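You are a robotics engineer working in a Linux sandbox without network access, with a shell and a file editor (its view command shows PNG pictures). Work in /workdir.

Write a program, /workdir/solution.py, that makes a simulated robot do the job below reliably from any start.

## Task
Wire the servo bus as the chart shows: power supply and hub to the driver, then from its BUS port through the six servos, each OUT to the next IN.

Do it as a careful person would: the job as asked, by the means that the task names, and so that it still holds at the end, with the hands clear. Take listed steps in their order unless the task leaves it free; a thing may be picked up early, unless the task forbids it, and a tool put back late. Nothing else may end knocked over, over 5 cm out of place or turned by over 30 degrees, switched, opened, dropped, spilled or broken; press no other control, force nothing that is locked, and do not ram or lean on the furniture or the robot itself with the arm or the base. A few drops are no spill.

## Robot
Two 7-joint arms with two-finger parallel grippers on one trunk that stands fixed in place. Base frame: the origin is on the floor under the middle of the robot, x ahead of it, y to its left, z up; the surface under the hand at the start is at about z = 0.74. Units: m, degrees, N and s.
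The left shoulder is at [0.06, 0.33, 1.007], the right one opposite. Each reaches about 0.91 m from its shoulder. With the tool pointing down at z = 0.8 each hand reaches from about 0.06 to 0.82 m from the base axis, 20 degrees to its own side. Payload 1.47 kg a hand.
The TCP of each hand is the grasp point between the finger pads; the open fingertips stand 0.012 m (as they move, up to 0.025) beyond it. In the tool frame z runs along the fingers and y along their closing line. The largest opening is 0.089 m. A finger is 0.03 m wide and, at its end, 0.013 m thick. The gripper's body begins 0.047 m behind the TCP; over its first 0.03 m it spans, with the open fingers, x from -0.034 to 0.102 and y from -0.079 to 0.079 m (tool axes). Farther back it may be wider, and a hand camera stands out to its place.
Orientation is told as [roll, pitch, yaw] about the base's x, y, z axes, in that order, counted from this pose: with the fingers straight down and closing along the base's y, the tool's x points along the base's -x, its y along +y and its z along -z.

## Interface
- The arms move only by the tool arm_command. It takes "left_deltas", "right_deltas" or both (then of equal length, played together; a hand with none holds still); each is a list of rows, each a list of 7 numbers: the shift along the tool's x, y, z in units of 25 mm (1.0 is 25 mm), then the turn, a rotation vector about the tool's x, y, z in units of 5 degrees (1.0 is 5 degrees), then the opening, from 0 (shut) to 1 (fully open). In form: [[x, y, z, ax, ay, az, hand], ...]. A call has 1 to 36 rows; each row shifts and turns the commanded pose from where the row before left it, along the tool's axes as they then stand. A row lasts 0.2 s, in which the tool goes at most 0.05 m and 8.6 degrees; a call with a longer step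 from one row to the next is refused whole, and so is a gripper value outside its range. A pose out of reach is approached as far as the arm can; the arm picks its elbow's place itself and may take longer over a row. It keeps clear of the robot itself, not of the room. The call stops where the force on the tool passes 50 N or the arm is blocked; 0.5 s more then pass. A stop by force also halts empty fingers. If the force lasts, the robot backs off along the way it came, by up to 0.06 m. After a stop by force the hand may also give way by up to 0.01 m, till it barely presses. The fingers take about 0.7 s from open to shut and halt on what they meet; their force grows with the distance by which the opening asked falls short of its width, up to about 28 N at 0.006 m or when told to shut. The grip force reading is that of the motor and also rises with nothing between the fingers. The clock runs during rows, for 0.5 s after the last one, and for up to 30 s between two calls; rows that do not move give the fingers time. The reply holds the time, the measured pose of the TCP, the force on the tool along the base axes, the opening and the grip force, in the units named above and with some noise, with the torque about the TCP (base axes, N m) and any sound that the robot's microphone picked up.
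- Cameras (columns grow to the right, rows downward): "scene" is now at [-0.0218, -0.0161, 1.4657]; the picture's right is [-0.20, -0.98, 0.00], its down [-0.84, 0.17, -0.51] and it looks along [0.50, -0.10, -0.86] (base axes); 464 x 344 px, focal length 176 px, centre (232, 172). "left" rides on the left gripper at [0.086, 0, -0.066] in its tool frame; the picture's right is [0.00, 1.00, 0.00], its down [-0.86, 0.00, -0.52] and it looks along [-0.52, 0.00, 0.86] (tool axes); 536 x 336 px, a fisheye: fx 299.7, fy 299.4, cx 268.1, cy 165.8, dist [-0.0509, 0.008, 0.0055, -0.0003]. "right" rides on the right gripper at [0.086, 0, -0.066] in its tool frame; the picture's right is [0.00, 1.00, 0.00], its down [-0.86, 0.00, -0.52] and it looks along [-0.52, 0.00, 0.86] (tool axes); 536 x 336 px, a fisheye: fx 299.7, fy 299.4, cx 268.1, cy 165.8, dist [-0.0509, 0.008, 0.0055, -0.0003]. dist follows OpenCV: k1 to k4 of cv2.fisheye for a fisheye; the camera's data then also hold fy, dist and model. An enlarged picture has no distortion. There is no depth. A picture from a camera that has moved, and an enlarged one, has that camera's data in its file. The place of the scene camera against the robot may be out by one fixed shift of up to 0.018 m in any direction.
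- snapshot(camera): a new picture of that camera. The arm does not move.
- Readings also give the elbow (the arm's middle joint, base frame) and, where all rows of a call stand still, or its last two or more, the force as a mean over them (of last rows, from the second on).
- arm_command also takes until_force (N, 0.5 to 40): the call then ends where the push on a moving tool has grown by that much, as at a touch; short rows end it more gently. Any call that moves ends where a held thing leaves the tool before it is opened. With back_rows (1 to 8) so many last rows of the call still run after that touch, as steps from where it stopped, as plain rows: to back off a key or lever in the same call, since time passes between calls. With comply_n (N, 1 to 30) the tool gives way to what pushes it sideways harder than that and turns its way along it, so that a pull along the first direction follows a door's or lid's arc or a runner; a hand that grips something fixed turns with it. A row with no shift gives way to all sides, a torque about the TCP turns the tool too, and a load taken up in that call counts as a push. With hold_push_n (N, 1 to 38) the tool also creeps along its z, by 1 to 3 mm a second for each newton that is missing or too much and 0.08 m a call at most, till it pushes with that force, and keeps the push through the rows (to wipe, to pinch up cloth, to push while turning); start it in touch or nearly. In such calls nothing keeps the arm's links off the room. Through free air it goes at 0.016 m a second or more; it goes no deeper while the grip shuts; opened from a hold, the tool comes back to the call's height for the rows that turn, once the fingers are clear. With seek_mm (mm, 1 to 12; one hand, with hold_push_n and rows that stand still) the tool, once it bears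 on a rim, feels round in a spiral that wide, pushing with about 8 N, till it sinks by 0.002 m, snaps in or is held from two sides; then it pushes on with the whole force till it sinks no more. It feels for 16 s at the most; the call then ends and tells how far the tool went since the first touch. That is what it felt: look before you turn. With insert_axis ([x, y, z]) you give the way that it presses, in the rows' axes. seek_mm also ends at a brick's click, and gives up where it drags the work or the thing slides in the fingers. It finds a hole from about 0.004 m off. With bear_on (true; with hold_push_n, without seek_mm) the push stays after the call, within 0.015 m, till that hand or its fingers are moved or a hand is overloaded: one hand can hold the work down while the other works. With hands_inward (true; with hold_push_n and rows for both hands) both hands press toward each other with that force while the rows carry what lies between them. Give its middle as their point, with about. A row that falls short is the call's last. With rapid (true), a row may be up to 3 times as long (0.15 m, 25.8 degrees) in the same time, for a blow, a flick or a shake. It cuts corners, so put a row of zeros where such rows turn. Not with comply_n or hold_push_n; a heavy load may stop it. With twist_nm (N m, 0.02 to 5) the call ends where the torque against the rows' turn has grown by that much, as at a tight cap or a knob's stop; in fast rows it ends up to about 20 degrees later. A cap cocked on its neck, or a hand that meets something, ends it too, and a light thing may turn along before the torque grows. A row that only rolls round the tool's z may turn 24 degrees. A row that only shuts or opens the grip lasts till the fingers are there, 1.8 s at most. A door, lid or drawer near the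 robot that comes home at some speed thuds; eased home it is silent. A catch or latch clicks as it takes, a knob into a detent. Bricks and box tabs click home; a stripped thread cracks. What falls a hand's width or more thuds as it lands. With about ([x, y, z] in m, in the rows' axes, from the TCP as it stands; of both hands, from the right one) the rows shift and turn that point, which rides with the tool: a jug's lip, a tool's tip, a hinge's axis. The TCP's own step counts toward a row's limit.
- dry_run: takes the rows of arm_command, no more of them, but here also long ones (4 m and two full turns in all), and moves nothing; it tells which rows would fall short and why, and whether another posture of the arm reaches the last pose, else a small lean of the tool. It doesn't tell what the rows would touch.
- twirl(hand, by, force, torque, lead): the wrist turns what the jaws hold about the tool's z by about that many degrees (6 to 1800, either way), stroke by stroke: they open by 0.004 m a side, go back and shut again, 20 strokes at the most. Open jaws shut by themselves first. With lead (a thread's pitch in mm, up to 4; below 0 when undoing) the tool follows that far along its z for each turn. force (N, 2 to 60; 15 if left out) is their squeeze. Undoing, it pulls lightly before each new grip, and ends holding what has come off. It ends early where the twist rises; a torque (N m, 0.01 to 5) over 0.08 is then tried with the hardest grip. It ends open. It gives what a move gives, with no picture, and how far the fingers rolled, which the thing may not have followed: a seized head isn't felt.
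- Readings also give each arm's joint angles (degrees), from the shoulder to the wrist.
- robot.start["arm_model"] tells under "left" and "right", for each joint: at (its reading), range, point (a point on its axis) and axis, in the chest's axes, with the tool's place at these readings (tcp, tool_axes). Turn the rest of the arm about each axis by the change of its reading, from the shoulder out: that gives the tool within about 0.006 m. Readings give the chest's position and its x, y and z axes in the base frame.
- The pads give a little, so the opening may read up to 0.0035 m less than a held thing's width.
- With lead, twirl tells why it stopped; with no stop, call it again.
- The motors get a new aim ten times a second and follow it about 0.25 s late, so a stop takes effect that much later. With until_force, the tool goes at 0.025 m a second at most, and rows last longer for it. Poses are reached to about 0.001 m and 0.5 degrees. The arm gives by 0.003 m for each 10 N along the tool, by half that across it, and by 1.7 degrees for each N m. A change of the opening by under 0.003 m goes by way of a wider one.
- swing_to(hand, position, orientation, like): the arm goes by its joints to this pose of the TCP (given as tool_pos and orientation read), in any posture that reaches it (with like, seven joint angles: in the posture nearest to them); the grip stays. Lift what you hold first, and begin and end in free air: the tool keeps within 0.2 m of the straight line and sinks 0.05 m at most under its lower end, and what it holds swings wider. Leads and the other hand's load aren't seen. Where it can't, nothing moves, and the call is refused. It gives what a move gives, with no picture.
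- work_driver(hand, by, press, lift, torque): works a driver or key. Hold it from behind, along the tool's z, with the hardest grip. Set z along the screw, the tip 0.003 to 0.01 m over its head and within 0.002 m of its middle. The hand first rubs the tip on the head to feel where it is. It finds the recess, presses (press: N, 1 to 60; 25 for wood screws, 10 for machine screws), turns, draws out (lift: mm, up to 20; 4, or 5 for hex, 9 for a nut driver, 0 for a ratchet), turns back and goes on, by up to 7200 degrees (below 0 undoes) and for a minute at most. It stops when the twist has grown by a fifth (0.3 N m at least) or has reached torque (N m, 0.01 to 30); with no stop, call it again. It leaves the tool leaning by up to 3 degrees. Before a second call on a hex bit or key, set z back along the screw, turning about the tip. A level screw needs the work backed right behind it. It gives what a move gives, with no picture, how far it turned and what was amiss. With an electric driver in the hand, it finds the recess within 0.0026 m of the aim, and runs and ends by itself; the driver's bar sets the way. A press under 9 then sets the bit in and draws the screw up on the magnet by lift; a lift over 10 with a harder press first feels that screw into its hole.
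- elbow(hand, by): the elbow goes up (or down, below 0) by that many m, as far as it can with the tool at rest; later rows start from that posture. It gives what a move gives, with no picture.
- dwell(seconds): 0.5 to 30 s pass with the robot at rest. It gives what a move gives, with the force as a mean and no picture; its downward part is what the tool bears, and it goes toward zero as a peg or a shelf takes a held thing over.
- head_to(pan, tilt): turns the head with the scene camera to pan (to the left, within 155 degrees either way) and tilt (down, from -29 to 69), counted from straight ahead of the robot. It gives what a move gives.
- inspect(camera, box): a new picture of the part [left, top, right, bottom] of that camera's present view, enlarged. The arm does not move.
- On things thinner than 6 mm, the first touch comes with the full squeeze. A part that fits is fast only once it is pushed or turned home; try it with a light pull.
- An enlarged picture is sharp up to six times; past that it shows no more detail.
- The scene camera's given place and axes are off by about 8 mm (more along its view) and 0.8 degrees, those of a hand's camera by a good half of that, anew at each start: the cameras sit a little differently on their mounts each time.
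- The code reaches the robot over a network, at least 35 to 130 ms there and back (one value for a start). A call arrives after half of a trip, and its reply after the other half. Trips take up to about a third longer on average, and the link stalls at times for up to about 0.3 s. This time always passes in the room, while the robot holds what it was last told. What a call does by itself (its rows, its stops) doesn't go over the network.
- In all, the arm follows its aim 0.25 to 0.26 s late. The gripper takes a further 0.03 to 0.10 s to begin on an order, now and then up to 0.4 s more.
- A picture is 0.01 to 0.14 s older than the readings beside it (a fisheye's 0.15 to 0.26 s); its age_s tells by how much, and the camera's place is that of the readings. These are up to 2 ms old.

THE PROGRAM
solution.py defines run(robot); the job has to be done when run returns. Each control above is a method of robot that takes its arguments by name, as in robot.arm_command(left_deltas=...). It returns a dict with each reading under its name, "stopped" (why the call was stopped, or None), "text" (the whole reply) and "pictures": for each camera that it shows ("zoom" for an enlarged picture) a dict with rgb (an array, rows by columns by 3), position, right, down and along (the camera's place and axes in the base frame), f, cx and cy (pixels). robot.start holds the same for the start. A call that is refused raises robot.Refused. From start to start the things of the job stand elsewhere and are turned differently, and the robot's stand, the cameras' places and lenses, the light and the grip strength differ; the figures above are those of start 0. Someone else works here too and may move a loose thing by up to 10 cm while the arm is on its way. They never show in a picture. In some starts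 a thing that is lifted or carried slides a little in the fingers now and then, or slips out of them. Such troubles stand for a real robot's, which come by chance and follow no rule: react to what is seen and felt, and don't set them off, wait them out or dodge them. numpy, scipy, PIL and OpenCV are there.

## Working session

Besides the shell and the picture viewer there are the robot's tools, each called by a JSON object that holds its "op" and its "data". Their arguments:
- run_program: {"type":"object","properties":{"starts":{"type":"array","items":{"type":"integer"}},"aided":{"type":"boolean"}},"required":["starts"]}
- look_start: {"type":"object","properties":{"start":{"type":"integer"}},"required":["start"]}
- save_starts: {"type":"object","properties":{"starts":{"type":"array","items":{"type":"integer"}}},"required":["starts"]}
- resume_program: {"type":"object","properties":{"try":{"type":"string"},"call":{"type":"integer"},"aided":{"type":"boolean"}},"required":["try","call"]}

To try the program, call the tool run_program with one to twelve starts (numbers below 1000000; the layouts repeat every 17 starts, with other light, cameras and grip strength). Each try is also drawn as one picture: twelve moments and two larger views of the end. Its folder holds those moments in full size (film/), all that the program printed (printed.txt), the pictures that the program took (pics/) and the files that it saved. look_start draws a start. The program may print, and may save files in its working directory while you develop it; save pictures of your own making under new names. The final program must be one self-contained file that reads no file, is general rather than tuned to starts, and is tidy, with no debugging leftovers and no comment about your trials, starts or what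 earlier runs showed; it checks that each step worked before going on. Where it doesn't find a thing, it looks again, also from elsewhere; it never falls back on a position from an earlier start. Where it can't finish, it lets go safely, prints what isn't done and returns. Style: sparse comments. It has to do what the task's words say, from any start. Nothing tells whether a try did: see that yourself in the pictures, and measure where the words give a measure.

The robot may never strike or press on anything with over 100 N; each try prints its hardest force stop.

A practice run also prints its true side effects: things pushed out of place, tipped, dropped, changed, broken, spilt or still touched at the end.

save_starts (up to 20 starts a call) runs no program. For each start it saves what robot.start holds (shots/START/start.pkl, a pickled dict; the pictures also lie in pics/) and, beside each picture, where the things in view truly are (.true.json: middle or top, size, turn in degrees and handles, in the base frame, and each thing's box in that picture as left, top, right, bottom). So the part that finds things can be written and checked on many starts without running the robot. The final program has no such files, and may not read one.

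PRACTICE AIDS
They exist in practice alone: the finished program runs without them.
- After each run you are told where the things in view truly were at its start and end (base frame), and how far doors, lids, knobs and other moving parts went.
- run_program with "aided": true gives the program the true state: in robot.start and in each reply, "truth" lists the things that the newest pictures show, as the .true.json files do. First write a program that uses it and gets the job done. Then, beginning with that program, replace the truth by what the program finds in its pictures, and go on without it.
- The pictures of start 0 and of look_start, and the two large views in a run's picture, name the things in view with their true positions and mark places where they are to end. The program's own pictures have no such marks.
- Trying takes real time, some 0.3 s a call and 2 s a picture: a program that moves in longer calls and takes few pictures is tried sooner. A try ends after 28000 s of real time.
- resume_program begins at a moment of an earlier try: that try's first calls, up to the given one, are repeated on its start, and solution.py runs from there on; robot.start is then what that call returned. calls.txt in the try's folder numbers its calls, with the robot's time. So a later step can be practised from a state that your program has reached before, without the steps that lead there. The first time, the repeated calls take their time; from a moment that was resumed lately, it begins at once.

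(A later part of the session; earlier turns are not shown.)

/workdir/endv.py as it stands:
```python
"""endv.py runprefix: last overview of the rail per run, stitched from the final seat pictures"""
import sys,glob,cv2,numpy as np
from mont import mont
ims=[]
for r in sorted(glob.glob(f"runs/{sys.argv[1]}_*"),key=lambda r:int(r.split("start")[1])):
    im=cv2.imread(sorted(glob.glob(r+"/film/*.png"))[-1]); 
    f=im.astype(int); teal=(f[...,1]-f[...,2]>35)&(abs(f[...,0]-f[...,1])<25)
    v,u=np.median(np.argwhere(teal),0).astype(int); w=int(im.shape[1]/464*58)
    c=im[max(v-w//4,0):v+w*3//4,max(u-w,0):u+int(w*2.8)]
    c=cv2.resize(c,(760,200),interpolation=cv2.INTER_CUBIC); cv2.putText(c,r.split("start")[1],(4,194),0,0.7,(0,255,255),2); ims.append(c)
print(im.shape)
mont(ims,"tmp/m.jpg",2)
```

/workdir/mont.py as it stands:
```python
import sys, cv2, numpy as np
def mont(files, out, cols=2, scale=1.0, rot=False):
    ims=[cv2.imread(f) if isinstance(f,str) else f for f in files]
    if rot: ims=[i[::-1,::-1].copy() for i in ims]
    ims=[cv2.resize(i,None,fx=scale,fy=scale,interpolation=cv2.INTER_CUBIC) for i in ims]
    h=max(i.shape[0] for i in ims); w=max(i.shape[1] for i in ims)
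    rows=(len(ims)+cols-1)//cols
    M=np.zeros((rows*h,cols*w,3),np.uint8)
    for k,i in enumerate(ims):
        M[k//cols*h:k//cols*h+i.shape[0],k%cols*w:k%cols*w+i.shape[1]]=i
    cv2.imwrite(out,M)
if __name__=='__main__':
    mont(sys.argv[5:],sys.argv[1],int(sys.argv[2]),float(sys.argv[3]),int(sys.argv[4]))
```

{"op": "run_program", "data": {"starts": [112,113,114,115,116,117,118,119,120,121,122,123]}}

```text
start 112: the program ran to its end; ended at 1053 s after 540 calls; force stops 0; side effects: none; picture: runs/021_start112/film.png
truly, at the start (base frame, m): power lead middle [0.392, 0.299, 0.743]; power plug middle [0.481, 0.282, 0.746], turned -117.0 degrees; power plug middle [0.459, 0.239, 0.746], turned -117.0 degrees; usb lead middle [0.413, -0.002, 0.743]; usb plug middle [0.496, 0.031, 0.746], turned -85.0 degrees; usb plug middle [0.505, -0.016, 0.746], turned -85.0 degrees; servo lead middle [0.345, 0.029, 0.744]; servo plug middle [0.41, 0.06, 0.746], turned -84.0 degrees; servo plug middle [0.416, 0.012, 0.746], turned -83.0 degrees; servo lead middle [0.435, -0.123, 0.743]; servo plug middle [0.506, -0.105, 0.746], turned -94.0 degrees; servo plug middle [0.502, -0.153, 0.746], turned -94.0 degrees; servo lead middle [0.376, -0.104, 0.743]; servo plug middle [0.447, -0.117, 0.746], turned -120.0 degrees; servo plug middle [0.424, -0.16, 0.746], turned -120.0 degrees; servo lead middle [0.304, -0.228, 0.743]
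truly, at the end (base frame, m): power lead middle [0.434, 0.147, 0.757]; power plug middle [0.514, 0.22, 0.774], turned -90.0 degrees; power plug middle [0.514, 0.075, 0.774], turned -90.0 degrees; usb lead middle [0.431, 0.082, 0.759]; usb plug middle [0.514, 0.14, 0.774], turned -90.0 degrees; usb plug middle [0.513, 0.035, 0.774], turned -90.0 degrees; servo lead middle [0.445, -0.038, 0.767]; servo plug middle [0.512, -0.005, 0.774], turned -90.0 degrees; servo plug middle [0.512, -0.071, 0.774], turned -90.0 degrees; servo lead middle [0.445, -0.483, 0.764]; servo plug middle [0.512, -0.451, 0.774], turned -90.0 degrees; servo plug middle [0.512, -0.511, 0.774], turned -90.0 degrees; servo lead middle [0.444, -0.129, 0.766]; servo plug middle [0.512, -0.099, 0.774], turned -89.0 degrees; servo plug middle [0.512, -0.159, 0.774], turned -90.0 degrees; servo lead middle [0.444, -0.217, 0.769]

start 113: the program ran to its end; ended at 927 s after 479 calls; force stops 0; side effects: none; picture: runs/021_start113/film.png
truly, at the start (base frame, m): power lead middle [0.576, 0.337, 0.743]; power plug middle [0.665, 0.355, 0.746], turned -93.0 degrees; power plug middle [0.662, 0.308, 0.746], turned -93.0 degrees; usb lead middle [0.602, 0.227, 0.743]; usb plug middle [0.693, 0.232, 0.746], turned -103.0 degrees; usb plug middle [0.683, 0.185, 0.746], turned -103.0 degrees; servo lead middle [0.573, 0.107, 0.743]; servo plug middle [0.635, 0.146, 0.746], turned -77.0 degrees; servo plug middle [0.646, 0.099, 0.746], turned -77.0 degrees; servo lead middle [0.502, 0.01, 0.743]; servo plug middle [0.57, 0.039, 0.746], turned -86.0 degrees; servo plug middle [0.573, -0.009, 0.746], turned -86.0 degrees; servo lead middle [0.551, -0.088, 0.743]; servo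 plug middle [0.62, -0.063, 0.746], turned -89.0 degrees; servo plug middle [0.621, -0.111, 0.746], turned -89.0 degrees; servo lead middle [0.504, -0.211, 0.743]
truly, at the end (base frame, m): power lead middle [0.634, 0.247, 0.758]; power plug middle [0.714, 0.32, 0.774], turned -90.0 degrees; power plug middle [0.714, 0.175, 0.774], turned -90.0 degrees; usb lead middle [0.63, 0.189, 0.758]; usb plug middle [0.714, 0.24, 0.774], turned -90.0 degrees; usb plug middle [0.713, 0.134, 0.774], turned -90.0 degrees; servo lead middle [0.645, 0.062, 0.767]; servo plug middle [0.713, 0.094, 0.774], turned -90.0 degrees; servo plug middle [0.713, 0.028, 0.774], turned -90.0 degrees; servo lead middle [0.644, -0.116, 0.767]; servo plug middle [0.712, -0.087, 0.774], turned -90.0 degrees; servo plug middle [0.712, -0.147, 0.774], turned -90.0 degrees; servo lead middle [0.645, -0.029, 0.764]; servo plug middle [0.713, 0.0, 0.774], turned -90.0 degrees; servo plug middle [0.712, -0.059, 0.774], turned -90.0 degrees; servo lead middle [0.644, -0.205, 0.768]

start 114: the program ran to its end; ended at 875 s after 452 calls; force stops 0; side effects: none; picture: runs/021_start114/film.png
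truly, at the start (base frame, m): power lead middle [0.34, 0.183, 0.743]; power plug middle [0.429, 0.203, 0.746], turned -93.0 degrees; power plug middle [0.427, 0.155, 0.746], turned -93.0 degrees; usb lead middle [0.337, 0.072, 0.743]; usb plug middle [0.42, 0.107, 0.746], turned -83.0 degrees; usb plug middle [0.428, 0.058, 0.746], turned -83.0 degrees; servo lead middle [0.452, 0.069, 0.743]; servo plug middle [0.497, 0.126, 0.746], turned -57.0 degrees; servo plug middle [0.523, 0.086, 0.746], turned -57.0 degrees; servo lead middle [0.347, -0.034, 0.743]; servo plug middle [0.406, 0.009, 0.746], turned -72.0 degrees; servo plug middle [0.42, -0.037, 0.746], turned -72.0 degrees; servo lead middle [0.447, -0.126, 0.743]; servo plug middle [0.514, -0.097, 0.746], turned -86.0 degrees; servo plug middle [0.518, -0.145, 0.746], turned -86.0 degrees; servo lead middle [0.37, -0.268, 0.743]
truly, at the end (base frame, m): power lead middle [0.484, 0.197, 0.758]; power plug middle [0.564, 0.27, 0.774], turned -90.0 degrees; power plug middle [0.564, 0.125, 0.774], turned -90.0 degrees; usb lead middle [0.48, 0.138, 0.759]; usb plug middle [0.563, 0.19, 0.774], turned -90.0 degrees; usb plug middle [0.564, 0.085, 0.774], turned -90.0 degrees; servo lead middle [0.495, 0.013, 0.767]; servo plug middle [0.562, 0.045, 0.774], turned -90.0 degrees; servo plug middle [0.562, -0.021, 0.774], turned -90.0 degrees; servo lead middle [0.494, -0.431, 0.769]; servo plug middle [0.562, -0.401, 0.774], turned -90.0 degrees; servo plug middle [0.562, -0.461, 0.774], turned -90.0 degrees; servo lead middle [0.494, -0.079, 0.768]; servo plug middle [0.563, -0.049, 0.774], turned -90.0 degrees; servo plug middle [0.562, -0.109, 0.774], turned -90.0 degrees; servo lead middle [0.494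, -0.255, 0.768]

start 115: the program ran to its end; ended at 1164 s after 560 calls; force stops 0; side effects: none; picture: runs/021_start115/film.png
truly, at the start (base frame, m): power lead middle [0.392, 0.359, 0.743]; power plug middle [0.482, 0.372, 0.746], turned -97.0 degrees; power plug middle [0.476, 0.324, 0.746], turned -97.0 degrees; usb lead middle [0.38, 0.238, 0.743]; usb plug middle [0.471, 0.231, 0.746], turned -110.0 degrees; usb plug middle [0.455, 0.186, 0.746], turned -109.0 degrees; servo lead middle [0.464, 0.088, 0.745]; servo plug middle [0.523, 0.128, 0.746], turned -72.0 degrees; servo plug middle [0.538, 0.082, 0.746], turned -72.0 degrees; servo lead middle [0.391, 0.074, 0.743]; servo plug middle [0.458, 0.103, 0.746], turned -86.0 degrees; servo plug middle [0.461, 0.055, 0.746], turned -86.0 degrees; servo lead middle [0.429, -0.065, 0.743]; servo plug middle [0.501, -0.078, 0.746], turned -120.0 degrees; servo plug middle [0.477, -0.12, 0.746], turned -120.0 degrees; servo lead middle [0.448, -0.17, 0.743]
truly, at the end (base frame, m): power lead middle [0.484, 0.247, 0.758]; power plug middle [0.564, 0.32, 0.774], turned -90.0 degrees; power plug middle [0.564, 0.175, 0.774], turned -90.0 degrees; usb lead middle [0.48, 0.188, 0.758]; usb plug middle [0.564, 0.24, 0.774], turned -90.0 degrees; usb plug middle [0.564, 0.135, 0.774], turned -90.0 degrees; servo lead middle [0.494, -0.376, 0.77]; servo plug middle [0.562, -0.351, 0.775], turned -90.0 degrees; servo plug middle [0.562, -0.411, 0.774], turned -90.0 degrees; servo lead middle [0.495, 0.066, 0.765]; servo plug middle [0.562, 0.095, 0.774], turned -91.0 degrees; servo plug middle [0.562, 0.03, 0.774], turned -93.0 degrees; servo lead middle [0.494, -0.029,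 0.769]; servo plug middle [0.562, 0.001, 0.774], turned -90.0 degrees; servo plug middle [0.562, -0.059, 0.774], turned -90.0 degrees; servo lead middle [0.494, -0.117, 0.769]

start 116: the program ran to its end; ended at 997 s after 506 calls; force stops 0; side effects: none; picture: runs/021_start116/film.png
truly, at the start (base frame, m): power lead middle [0.537, 0.251, 0.743]; power plug middle [0.627, 0.268, 0.746], turned -95.0 degrees; power plug middle [0.623, 0.22, 0.746], turned -95.0 degrees; usb lead middle [0.573, 0.111, 0.743]; usb plug middle [0.638, 0.174, 0.746], turned -61.0 degrees; usb plug middle [0.661, 0.132, 0.746], turned -61.0 degrees; servo lead middle [0.564, 0.042, 0.743]; servo plug middle [0.628, 0.072, 0.746], turned -82.0 degrees; servo plug middle [0.635, 0.039, 0.746], turned -74.0 degrees; servo lead middle [0.605, -0.029, 0.743]; servo plug middle [0.677, -0.026, 0.746], turned -106.0 degrees; servo plug middle [0.664, -0.072, 0.746], turned -106.0 degrees; servo lead middle [0.52, -0.112, 0.743]; servo plug middle [0.592, -0.123, 0.746], turned -118.0 degrees; servo plug middle [0.569, -0.166, 0.746], turned -118.0 degrees; servo lead middle [0.622, -0.276, 0.743]
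truly, at the end (base frame, m): power lead middle [0.634, 0.197, 0.758]; power plug middle [0.714, 0.27, 0.774], turned -90.0 degrees; power plug middle [0.714, 0.125, 0.774], turned -90.0 degrees; usb lead middle [0.63, 0.142, 0.758]; usb plug middle [0.713, 0.19, 0.774], turned -90.0 degrees; usb plug middle [0.714, 0.085, 0.774], turned -90.0 degrees; servo lead middle [0.644, -0.079, 0.767]; servo plug middle [0.713, -0.049, 0.774], turned -90.0 degrees; servo plug middle [0.712, -0.109, 0.774], turned -90.0 degrees; servo lead middle [0.644, 0.012, 0.769]; servo plug middle [0.713, 0.045, 0.774], turned -90.0 degrees; servo plug middle [0.712, -0.021, 0.775], turned -90.0 degrees; servo lead middle [0.644, -0.166, 0.768]; servo plug middle [0.712, -0.137, 0.774], turned -90.0 degrees; servo plug middle [0.712, -0.197, 0.774], turned -90.0 degrees; servo lead middle [0.644, -0.255, 0.768]

start 117: the program ran to its end; ended at 1017 s after 488 calls; force stops 0; side effects: none; picture: runs/021_start117/film.png
truly, at the start (base frame, m): power lead middle [0.339, 0.235, 0.743]; power plug middle [0.429, 0.251, 0.746], turned -95.0 degrees; power plug middle [0.425, 0.203, 0.746], turned -95.0 degrees; usb lead middle [0.465, 0.19, 0.743]; usb plug middle [0.556, 0.19, 0.746], turned -105.0 degrees; usb plug middle [0.544, 0.144, 0.746], turned -105.0 degrees; servo lead middle [0.452, 0.101, 0.743]; servo plug middle [0.523, 0.087, 0.746], turned -120.0 degrees; servo plug middle [0.499, 0.045, 0.746], turned -120.0 degrees; servo lead middle [0.484, -0.129, 0.743]; servo plug middle [0.533, -0.076, 0.746], turned -61.0 degrees; servo plug middle [0.556, -0.118, 0.746], turned -61.0 degrees; servo lead middle [0.341, -0.119, 0.743]; servo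 plug middle [0.411, -0.1, 0.746], turned -94.0 degrees; servo plug middle [0.408, -0.148, 0.746], turned -94.0 degrees; servo lead middle [0.419, -0.196, 0.743]
truly, at the end (base frame, m): power lead middle [0.484, 0.197, 0.758]; power plug middle [0.564, 0.27, 0.774], turned -90.0 degrees; power plug middle [0.564, 0.125, 0.774], turned -90.0 degrees; usb lead middle [0.485, 0.156, 0.759]; usb plug middle [0.563, 0.19, 0.774], turned -90.0 degrees; usb plug middle [0.564, 0.085, 0.774], turned -90.0 degrees; servo lead middle [0.494, 0.012, 0.769]; servo plug middle [0.562, 0.045, 0.774], turned -90.0 degrees; servo plug middle [0.562, -0.021, 0.775], turned -90.0 degrees; servo lead middle [0.494, -0.079, 0.769]; servo plug middle [0.562, -0.049, 0.775], turned -90.0 degrees; servo plug middle [0.562, -0.109, 0.774], turned -90.0 degrees; servo lead middle [0.494, -0.343, 0.769]; servo plug middle [0.562, -0.313, 0.775], turned -90.0 degrees; servo plug middle [0.562, -0.373, 0.774], turned -90.0 degrees; servo lead middle [0.494, -0.167, 0.767]

start 118: the program ran to its end; ended at 965 s after 481 calls; force stops 0; side effects: none; picture: runs/021_start118/film.png
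truly, at the start (base frame, m): power lead middle [0.529, 0.306, 0.743]; power plug middle [0.612, 0.343, 0.746], turned -81.0 degrees; power plug middle [0.619, 0.295, 0.746], turned -81.0 degrees; usb lead middle [0.609, 0.257, 0.742]; usb plug middle [0.703, 0.256, 0.746], turned -114.0 degrees; usb plug middle [0.684, 0.213, 0.746], turned -114.0 degrees; servo lead middle [0.633, 0.154, 0.743]; servo plug middle [0.706, 0.147, 0.746], turned -114.0 degrees; servo plug middle [0.686, 0.103, 0.746], turned -114.0 degrees; servo lead middle [0.622, -0.017, 0.743]; servo plug middle [0.67, 0.035, 0.746], turned -59.0 degrees; servo plug middle [0.695, -0.006, 0.746], turned -59.0 degrees; servo lead middle [0.525, -0.048, 0.743]; servo plug middle [0.598, -0.053, 0.746], turned -113.0 degrees; servo plug middle [0.579, -0.097, 0.746], turned -113.0 degrees; servo lead middle [0.608, -0.143, 0.743]
truly, at the end (base frame, m): power lead middle [0.634, 0.247, 0.759]; power plug middle [0.714, 0.32, 0.774], turned -90.0 degrees; power plug middle [0.714, 0.175, 0.774], turned -90.0 degrees; usb lead middle [0.63, 0.18, 0.759]; usb plug middle [0.714, 0.24, 0.774], turned -90.0 degrees; usb plug middle [0.714, 0.135, 0.774], turned -90.0 degrees; servo lead middle [0.644, -0.381, 0.768]; servo plug middle [0.712, -0.352, 0.774], turned -90.0 degrees; servo plug middle [0.712, -0.411, 0.774], turned -90.0 degrees; servo lead middle [0.645, 0.065, 0.767]; servo plug middle [0.713, 0.094, 0.774], turned -90.0 degrees; servo plug middle [0.713, 0.029, 0.774], turned -90.0 degrees; servo lead middle [0.644, -0.029, 0.768]; servo plug middle [0.713, 0.0, 0.774], turned -90.0 degrees; servo plug middle [0.712, -0.059, 0.774], turned -90.0 degrees; servo lead middle [0.644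, -0.117, 0.768]

start 119: the program ran to its end; ended at 901 s after 459 calls; force stops 0; side effects: none; picture: runs/021_start119/film.png
truly, at the start (base frame, m): power lead middle [0.383, 0.282, 0.743]; power plug middle [0.474, 0.279, 0.746], turned -107.0 degrees; power plug middle [0.46, 0.233, 0.746], turned -107.0 degrees; usb lead middle [0.406, 0.162, 0.743]; usb plug middle [0.494, 0.185, 0.746], turned -91.0 degrees; usb plug middle [0.494, 0.137, 0.746], turned -91.0 degrees; servo lead middle [0.368, 0.125, 0.744]; servo plug middle [0.434, 0.157, 0.746], turned -83.0 degrees; servo plug middle [0.438, 0.108, 0.746], turned -83.0 degrees; servo lead middle [0.43, -0.034, 0.743]; servo plug middle [0.487, -0.025, 0.746], turned -80.0 degrees; servo plug middle [0.496, -0.072, 0.746], turned -80.0 degrees; servo lead middle [0.334, -0.085, 0.743]; servo plug middle [0.393, -0.042, 0.746], turned -73.0 degrees; servo plug middle [0.407, -0.088, 0.746], turned -73.0 degrees; servo lead middle [0.279, -0.169, 0.743]
truly, at the end (base frame, m): power lead middle [0.434, 0.247, 0.759]; power plug middle [0.514, 0.32, 0.774], turned -90.0 degrees; power plug middle [0.514, 0.175, 0.774], turned -90.0 degrees; usb lead middle [0.429, 0.188, 0.759]; usb plug middle [0.514, 0.24, 0.774], turned -90.0 degrees; usb plug middle [0.514, 0.135, 0.774], turned -90.0 degrees; servo lead middle [0.445, 0.062, 0.766]; servo plug middle [0.512, 0.095, 0.774], turned -90.0 degrees; servo plug middle [0.512, 0.029, 0.774], turned -90.0 degrees; servo lead middle [0.452, -0.007, 0.77]; servo plug middle [0.512, 0.001, 0.774], turned -90.0 degrees; servo plug middle [0.512, -0.059, 0.774], turned -90.0 degrees; servo lead middle [0.444, -0.117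, 0.768]; servo plug middle [0.512, -0.087, 0.774], turned -90.0 degrees; servo plug middle [0.512, -0.147, 0.774], turned -90.0 degrees; servo lead middle [0.444, -0.205, 0.767]

start 120: the program ran to its end; ended at 1054 s after 530 calls; force stops 0; side effects: none; picture: runs/021_start120/film.png
truly, at the start (base frame, m): power lead middle [0.488, 0.15, 0.743]; power plug middle [0.579, 0.159, 0.746], turned -99.0 degrees; power plug middle [0.571, 0.112, 0.746], turned -99.0 degrees; usb lead middle [0.562, 0.144, 0.743]; usb plug middle [0.646, 0.163, 0.746], turned -83.0 degrees; usb plug middle [0.652, 0.116, 0.746], turned -83.0 degrees; servo lead middle [0.618, 0.016, 0.743]; servo plug middle [0.681, 0.053, 0.746], turned -78.0 degrees; servo plug middle [0.691, 0.006, 0.746], turned -78.0 degrees; servo lead middle [0.623, -0.115, 0.743]; servo plug middle [0.677, -0.067, 0.746], turned -69.0 degrees; servo plug middle [0.696, -0.111, 0.746], turned -67.0 degrees; servo lead middle [0.552, -0.078, 0.743]; servo plug middle [0.62, -0.052, 0.746], turned -88.0 degrees; servo plug middle [0.622, -0.1, 0.746], turned -88.0 degrees; servo lead middle [0.592, -0.258, 0.743]
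truly, at the end (base frame, m): power lead middle [0.642, 0.207, 0.758]; power plug middle [0.714, 0.27, 0.774], turned -90.0 degrees; power plug middle [0.714, 0.125, 0.774], turned -90.0 degrees; usb lead middle [0.635, 0.155, 0.76]; usb plug middle [0.714, 0.189, 0.774], turned -90.0 degrees; usb plug middle [0.714, 0.085, 0.774], turned -90.0 degrees; servo lead middle [0.645, 0.011, 0.766]; servo plug middle [0.712, 0.044, 0.774], turned -90.0 degrees; servo plug middle [0.712, -0.021, 0.774], turned -90.0 degrees; servo lead middle [0.644, -0.079, 0.768]; servo plug middle [0.712, -0.049, 0.774], turned -90.0 degrees; servo plug middle [0.712, -0.109, 0.774], turned -90.0 degrees; servo lead middle [0.644, -0.253, 0.767]; servo plug middle [0.712, -0.225, 0.774], turned -90.0 degrees; servo plug middle [0.712, -0.284, 0.774], turned -92.0 degrees; servo lead middle [0.644, -0.167, 0.768]

start 121: the program ran to its end; ended at 1080 s after 534 calls; force stops 0; side effects: none; picture: runs/021_start121/film.png
truly, at the start (base frame, m): power lead middle [0.308, 0.293, 0.743]; power plug middle [0.397, 0.313, 0.746], turned -93.0 degrees; power plug middle [0.395, 0.265, 0.746], turned -93.0 degrees; usb lead middle [0.33, 0.114, 0.743]; usb plug middle [0.389, 0.183, 0.746], turned -56.0 degrees; usb plug middle [0.416, 0.144, 0.746], turned -56.0 degrees; servo lead middle [0.422, 0.148, 0.743]; servo plug middle [0.487, 0.18, 0.746], turned -83.0 degrees; servo plug middle [0.494, 0.133, 0.746], turned -82.0 degrees; servo lead middle [0.352, -0.012, 0.743]; servo plug middle [0.422, 0.005, 0.746], turned -96.0 degrees; servo plug middle [0.417, -0.043, 0.746], turned -96.0 degrees; servo lead middle [0.382, -0.177, 0.743]; servo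 plug middle [0.432, -0.124, 0.746], turned -63.0 degrees; servo plug middle [0.454, -0.167, 0.746], turned -63.0 degrees; servo lead middle [0.31, -0.237, 0.743]
truly, at the end (base frame, m): power lead middle [0.434, 0.197, 0.758]; power plug middle [0.514, 0.27, 0.774], turned -90.0 degrees; power plug middle [0.513, 0.125, 0.774], turned -90.0 degrees; usb lead middle [0.429, 0.138, 0.759]; usb plug middle [0.514, 0.19, 0.774], turned -90.0 degrees; usb plug middle [0.514, 0.085, 0.774], turned -90.0 degrees; servo lead middle [0.446, 0.002, 0.764]; servo plug middle [0.512, 0.044, 0.774], turned -89.0 degrees; servo plug middle [0.512, -0.021, 0.774], turned -89.0 degrees; servo lead middle [0.449, -0.064, 0.76]; servo plug middle [0.512, -0.049, 0.774], turned -91.0 degrees; servo plug middle [0.512, -0.109, 0.772], turned -91.0 degrees; servo lead middle [0.445, -0.171, 0.768]; servo plug middle [0.512, -0.137, 0.774], turned -90.0 degrees; servo plug middle [0.512, -0.197, 0.774], turned -90.0 degrees; servo lead middle [0.444, -0.255, 0.768]

start 122: the program ran to its end; ended at 1222 s after 623 calls; force stops 0; side effects: none; picture: runs/021_start122/film.png
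truly, at the start (base frame, m): power lead middle [0.381, 0.249, 0.743]; power plug middle [0.467, 0.277, 0.746], turned -87.0 degrees; power plug middle [0.469, 0.229, 0.746], turned -87.0 degrees; usb lead middle [0.418, 0.124, 0.743]; usb plug middle [0.505, 0.152, 0.746], turned -88.0 degrees; usb plug middle [0.506, 0.104, 0.746], turned -87.0 degrees; servo lead middle [0.383, 0.083, 0.744]; servo plug middle [0.451, 0.112, 0.746], turned -87.0 degrees; servo plug middle [0.453, 0.062, 0.746], turned -85.0 degrees; servo lead middle [0.469, 0.029, 0.743]; servo plug middle [0.534, 0.06, 0.746], turned -83.0 degrees; servo plug middle [0.54, 0.013, 0.746], turned -83.0 degrees; servo lead middle [0.457, -0.16, 0.743]; servo plug middle [0.516, -0.117, 0.746], turned -73.0 degrees; servo plug middle [0.53, -0.163, 0.746], turned -73.0 degrees; servo lead middle [0.407, -0.289, 0.743]
truly, at the end (base frame, m): power lead middle [0.484, 0.147, 0.758]; power plug middle [0.564, 0.22, 0.774], turned -90.0 degrees; power plug middle [0.564, 0.075, 0.774], turned -90.0 degrees; usb lead middle [0.479, 0.089, 0.758]; usb plug middle [0.564, 0.14, 0.774], turned -90.0 degrees; usb plug middle [0.563, 0.035, 0.774], turned -91.0 degrees; servo lead middle [0.494, -0.481, 0.77]; servo plug middle [0.562, -0.451, 0.774], turned -90.0 degrees; servo plug middle [0.562, -0.511, 0.774], turned -90.0 degrees; servo lead middle [0.494, -0.038, 0.77]; servo plug middle [0.561, -0.005, 0.774], turned -90.0 degrees; servo plug middle [0.562, -0.071, 0.774], turned -90.0 degrees; servo lead middle [0.494, -0.129, 0.769]; servo plug middle [0.562, -0.099, 0.774], turned -90.0 degrees; servo plug middle [0.562, -0.159, 0.775], turned -90.0 degrees; servo lead middle [0.494,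 -0.217, 0.769]

start 123: the program ran to its end; ended at 948 s after 473 calls; force stops 0; side effects: none; picture: runs/021_start123/film.png
truly, at the start (base frame, m): power lead middle [0.602, 0.381, 0.743]; power plug middle [0.671, 0.439, 0.746], turned -65.0 degrees; power plug middle [0.692, 0.396, 0.746], turned -65.0 degrees; usb lead middle [0.514, 0.296, 0.743]; usb plug middle [0.596, 0.337, 0.746], turned -79.0 degrees; usb plug middle [0.605, 0.29, 0.746], turned -79.0 degrees; servo lead middle [0.621, 0.275, 0.743]; servo plug middle [0.681, 0.322, 0.746], turned -98.0 degrees; servo plug middle [0.675, 0.274, 0.746], turned -98.0 degrees; servo lead middle [0.568, 0.119, 0.743]; servo plug middle [0.637, 0.142, 0.746], turned -91.0 degrees; servo plug middle [0.636, 0.093, 0.746], turned -91.0 degrees; servo lead middle [0.566, 0.049, 0.743]; servo plug middle [0.638, 0.058, 0.746], turned -102.0 degrees; servo plug middle [0.628, 0.011, 0.746], turned -102.0 degrees; servo lead middle [0.585, -0.058, 0.743]
truly, at the end (base frame, m): power lead middle [0.634, 0.348, 0.758]; power plug middle [0.714, 0.42, 0.775], turned -90.0 degrees; power plug middle [0.714, 0.275, 0.773], turned -90.0 degrees; usb lead middle [0.63, 0.288, 0.758]; usb plug middle [0.714, 0.34, 0.774], turned -90.0 degrees; usb plug middle [0.714, 0.235, 0.774], turned -90.0 degrees; servo lead middle [0.657, -0.308, 0.769]; servo plug middle [0.712, -0.251, 0.774], turned -90.0 degrees; servo plug middle [0.712, -0.311, 0.774], turned -90.0 degrees; servo lead middle [0.644, 0.162, 0.769]; servo plug middle [0.712, 0.194, 0.774], turned -90.0 degrees; servo plug middle [0.712, 0.129, 0.774], turned -91.0 degrees; servo lead middle [0.644, 0.071, 0.768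]; servo plug middle [0.712, 0.1, 0.774], turned -90.0 degrees; servo plug middle [0.713, 0.041, 0.774], turned -90.0 degrees; servo lead middle [0.644, -0.017, 0.768]
```

```bash
cd /workdir; for r in runs/021_*; do echo "${r#runs/021_} printed=$(wc -c < $r/printed.txt) $(grep -o -i -E 'snap$|snap[^s]|thud|pop|click|crack|heard[^;]*' $r/calls.txt | sort | uniq -c | tr '\n' ' ')"; done; grep -i -m3 -E "thud|snap" runs/021_start112/calls.txt; awk '{$1="";$2="";$3=""; print}' runs/021_*/calls.txt | sort | uniq -c | sort -rn | head -12; python3 endv.py 021
```

```text
start112 printed=0 
start113 printed=0 
start114 printed=0 
start115 printed=0 
start116 printed=0 
start117 printed=0 
start118 printed=0 
start119 printed=0 
start120 printed=0 
start121 printed=0 
start122 printed=0 
start123 printed=0 
2 2.9 s snapshot
5 6.2 s snapshot
8 8.1 s snapshot
   3915    arm_command
    955    dry_run
    784    inspect
    393    snapshot
     78    swing_to
(400, 640, 3)
```

View /workdir/tmp/m.jpg

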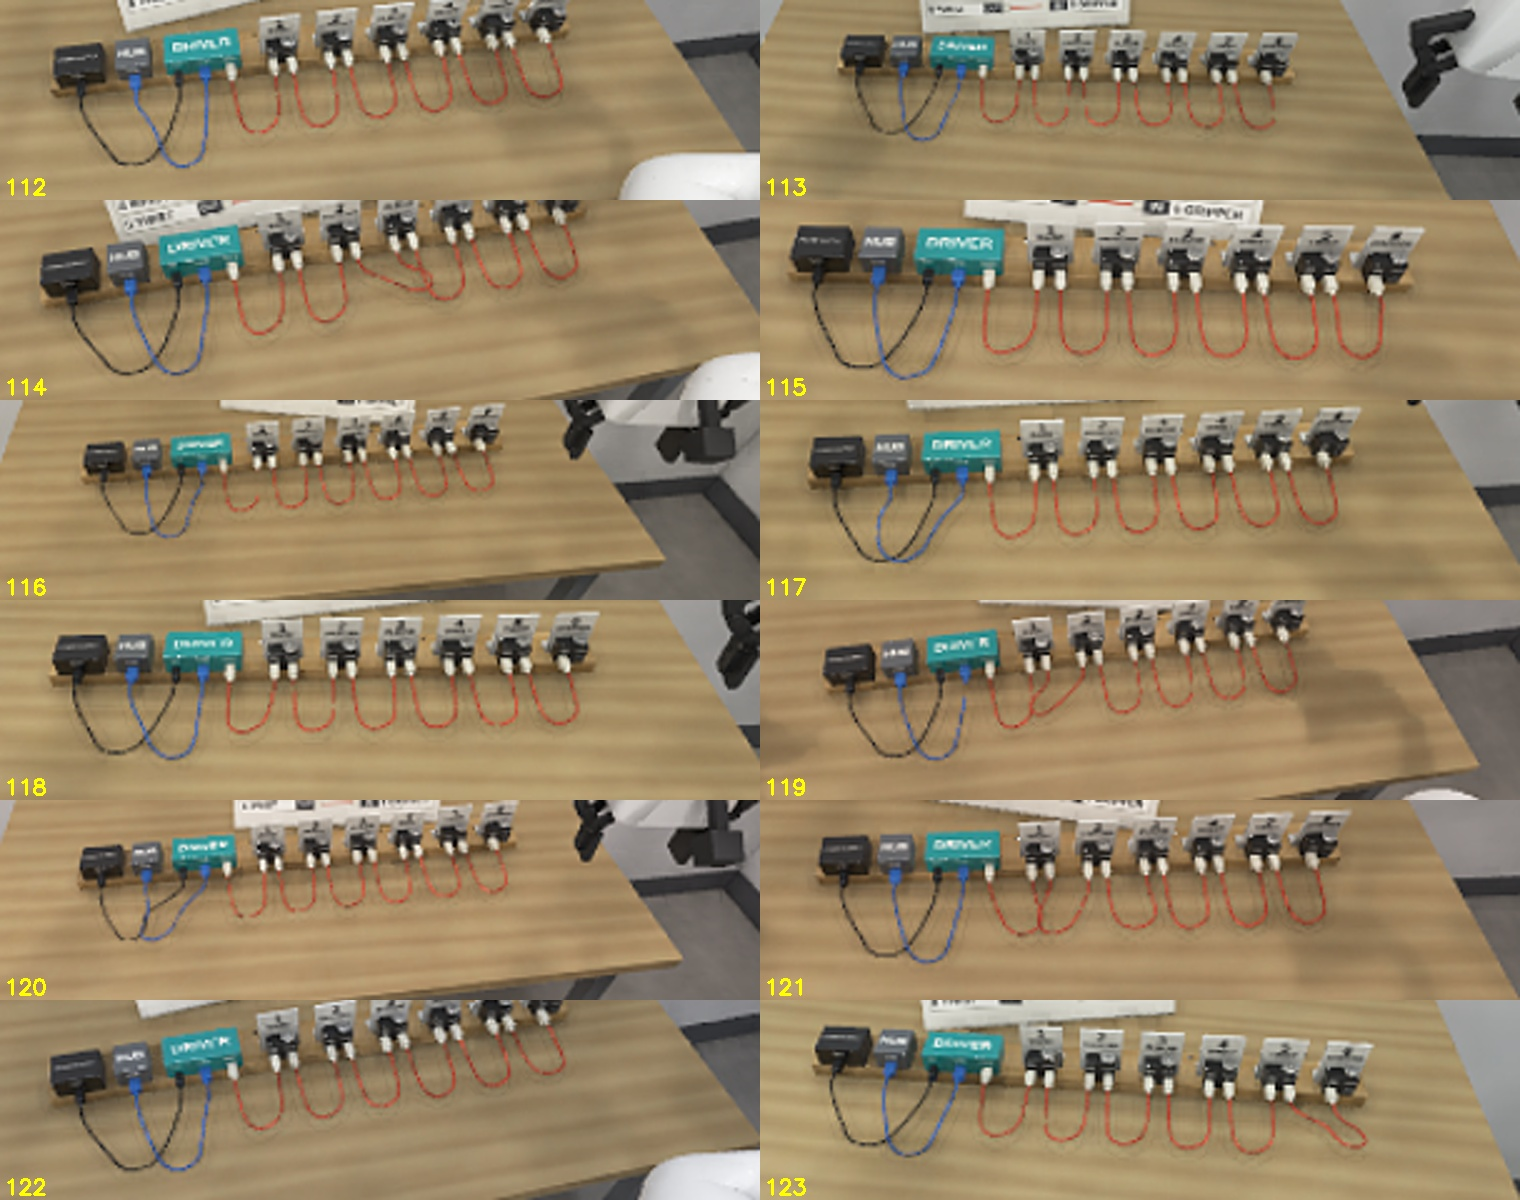

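```bash
cd /workdir && cmp solution.py tmp/final_021.py && echo same && wc -l solution.py && ls runs | tail -15 && ls runs/021_start114 runs/021_start114/film | head -50 && cat endv.py
```

```text
same
1631 solution.py
020_start57
020_start58
020_start60
021_start112
021_start113
021_start114
021_start115
021_start116
021_start117
021_start118
021_start119
021_start120
021_start121
021_start122
021_start123
runs/021_start114:
calls.txt
film
film.png
pics
printed.txt
solution.py

runs/021_start114/film:
00_0s.png
01_35s.png
02_60s.png
03_103s.png
04_148s.png
05_211s.png
06_274s.png
07_386s.png
08_538s.png
09_708s.png
10_787s.png
11_875s.png
"""endv.py runprefix: last overview of the rail per run, stitched from the final seat pictures"""
import sys,glob,cv2,numpy as np
from mont import mont
ims=[]
for r in sorted(glob.glob(f"runs/{sys.argv[1]}_*"),key=lambda r:int(r.split("start")[1])):
    im=cv2.imread(sorted(glob.glob(r+"/film/*.png"))[-1]); 
    f=im.astype(int); teal=(f[...,1]-f[...,2]>35)&(abs(f[...,0]-f[...,1])<25)
    v,u=np.median(np.argwhere(teal),0).astype(int); w=int(im.shape[1]/464*58)
    c=im[max(v-w//4,0):v+w*3//4,max(u-w,0):u+int(w*2.8)]
    c=cv2.resize(c,(760,200),interpolation=cv2.INTER_CUBIC); cv2.putText(c,r.split("start")[1],(4,194),0,0.7,(0,255,255),2); ims.append(c)
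print(im.shape)
mont(ims,"tmp/m.jpg",2)
```

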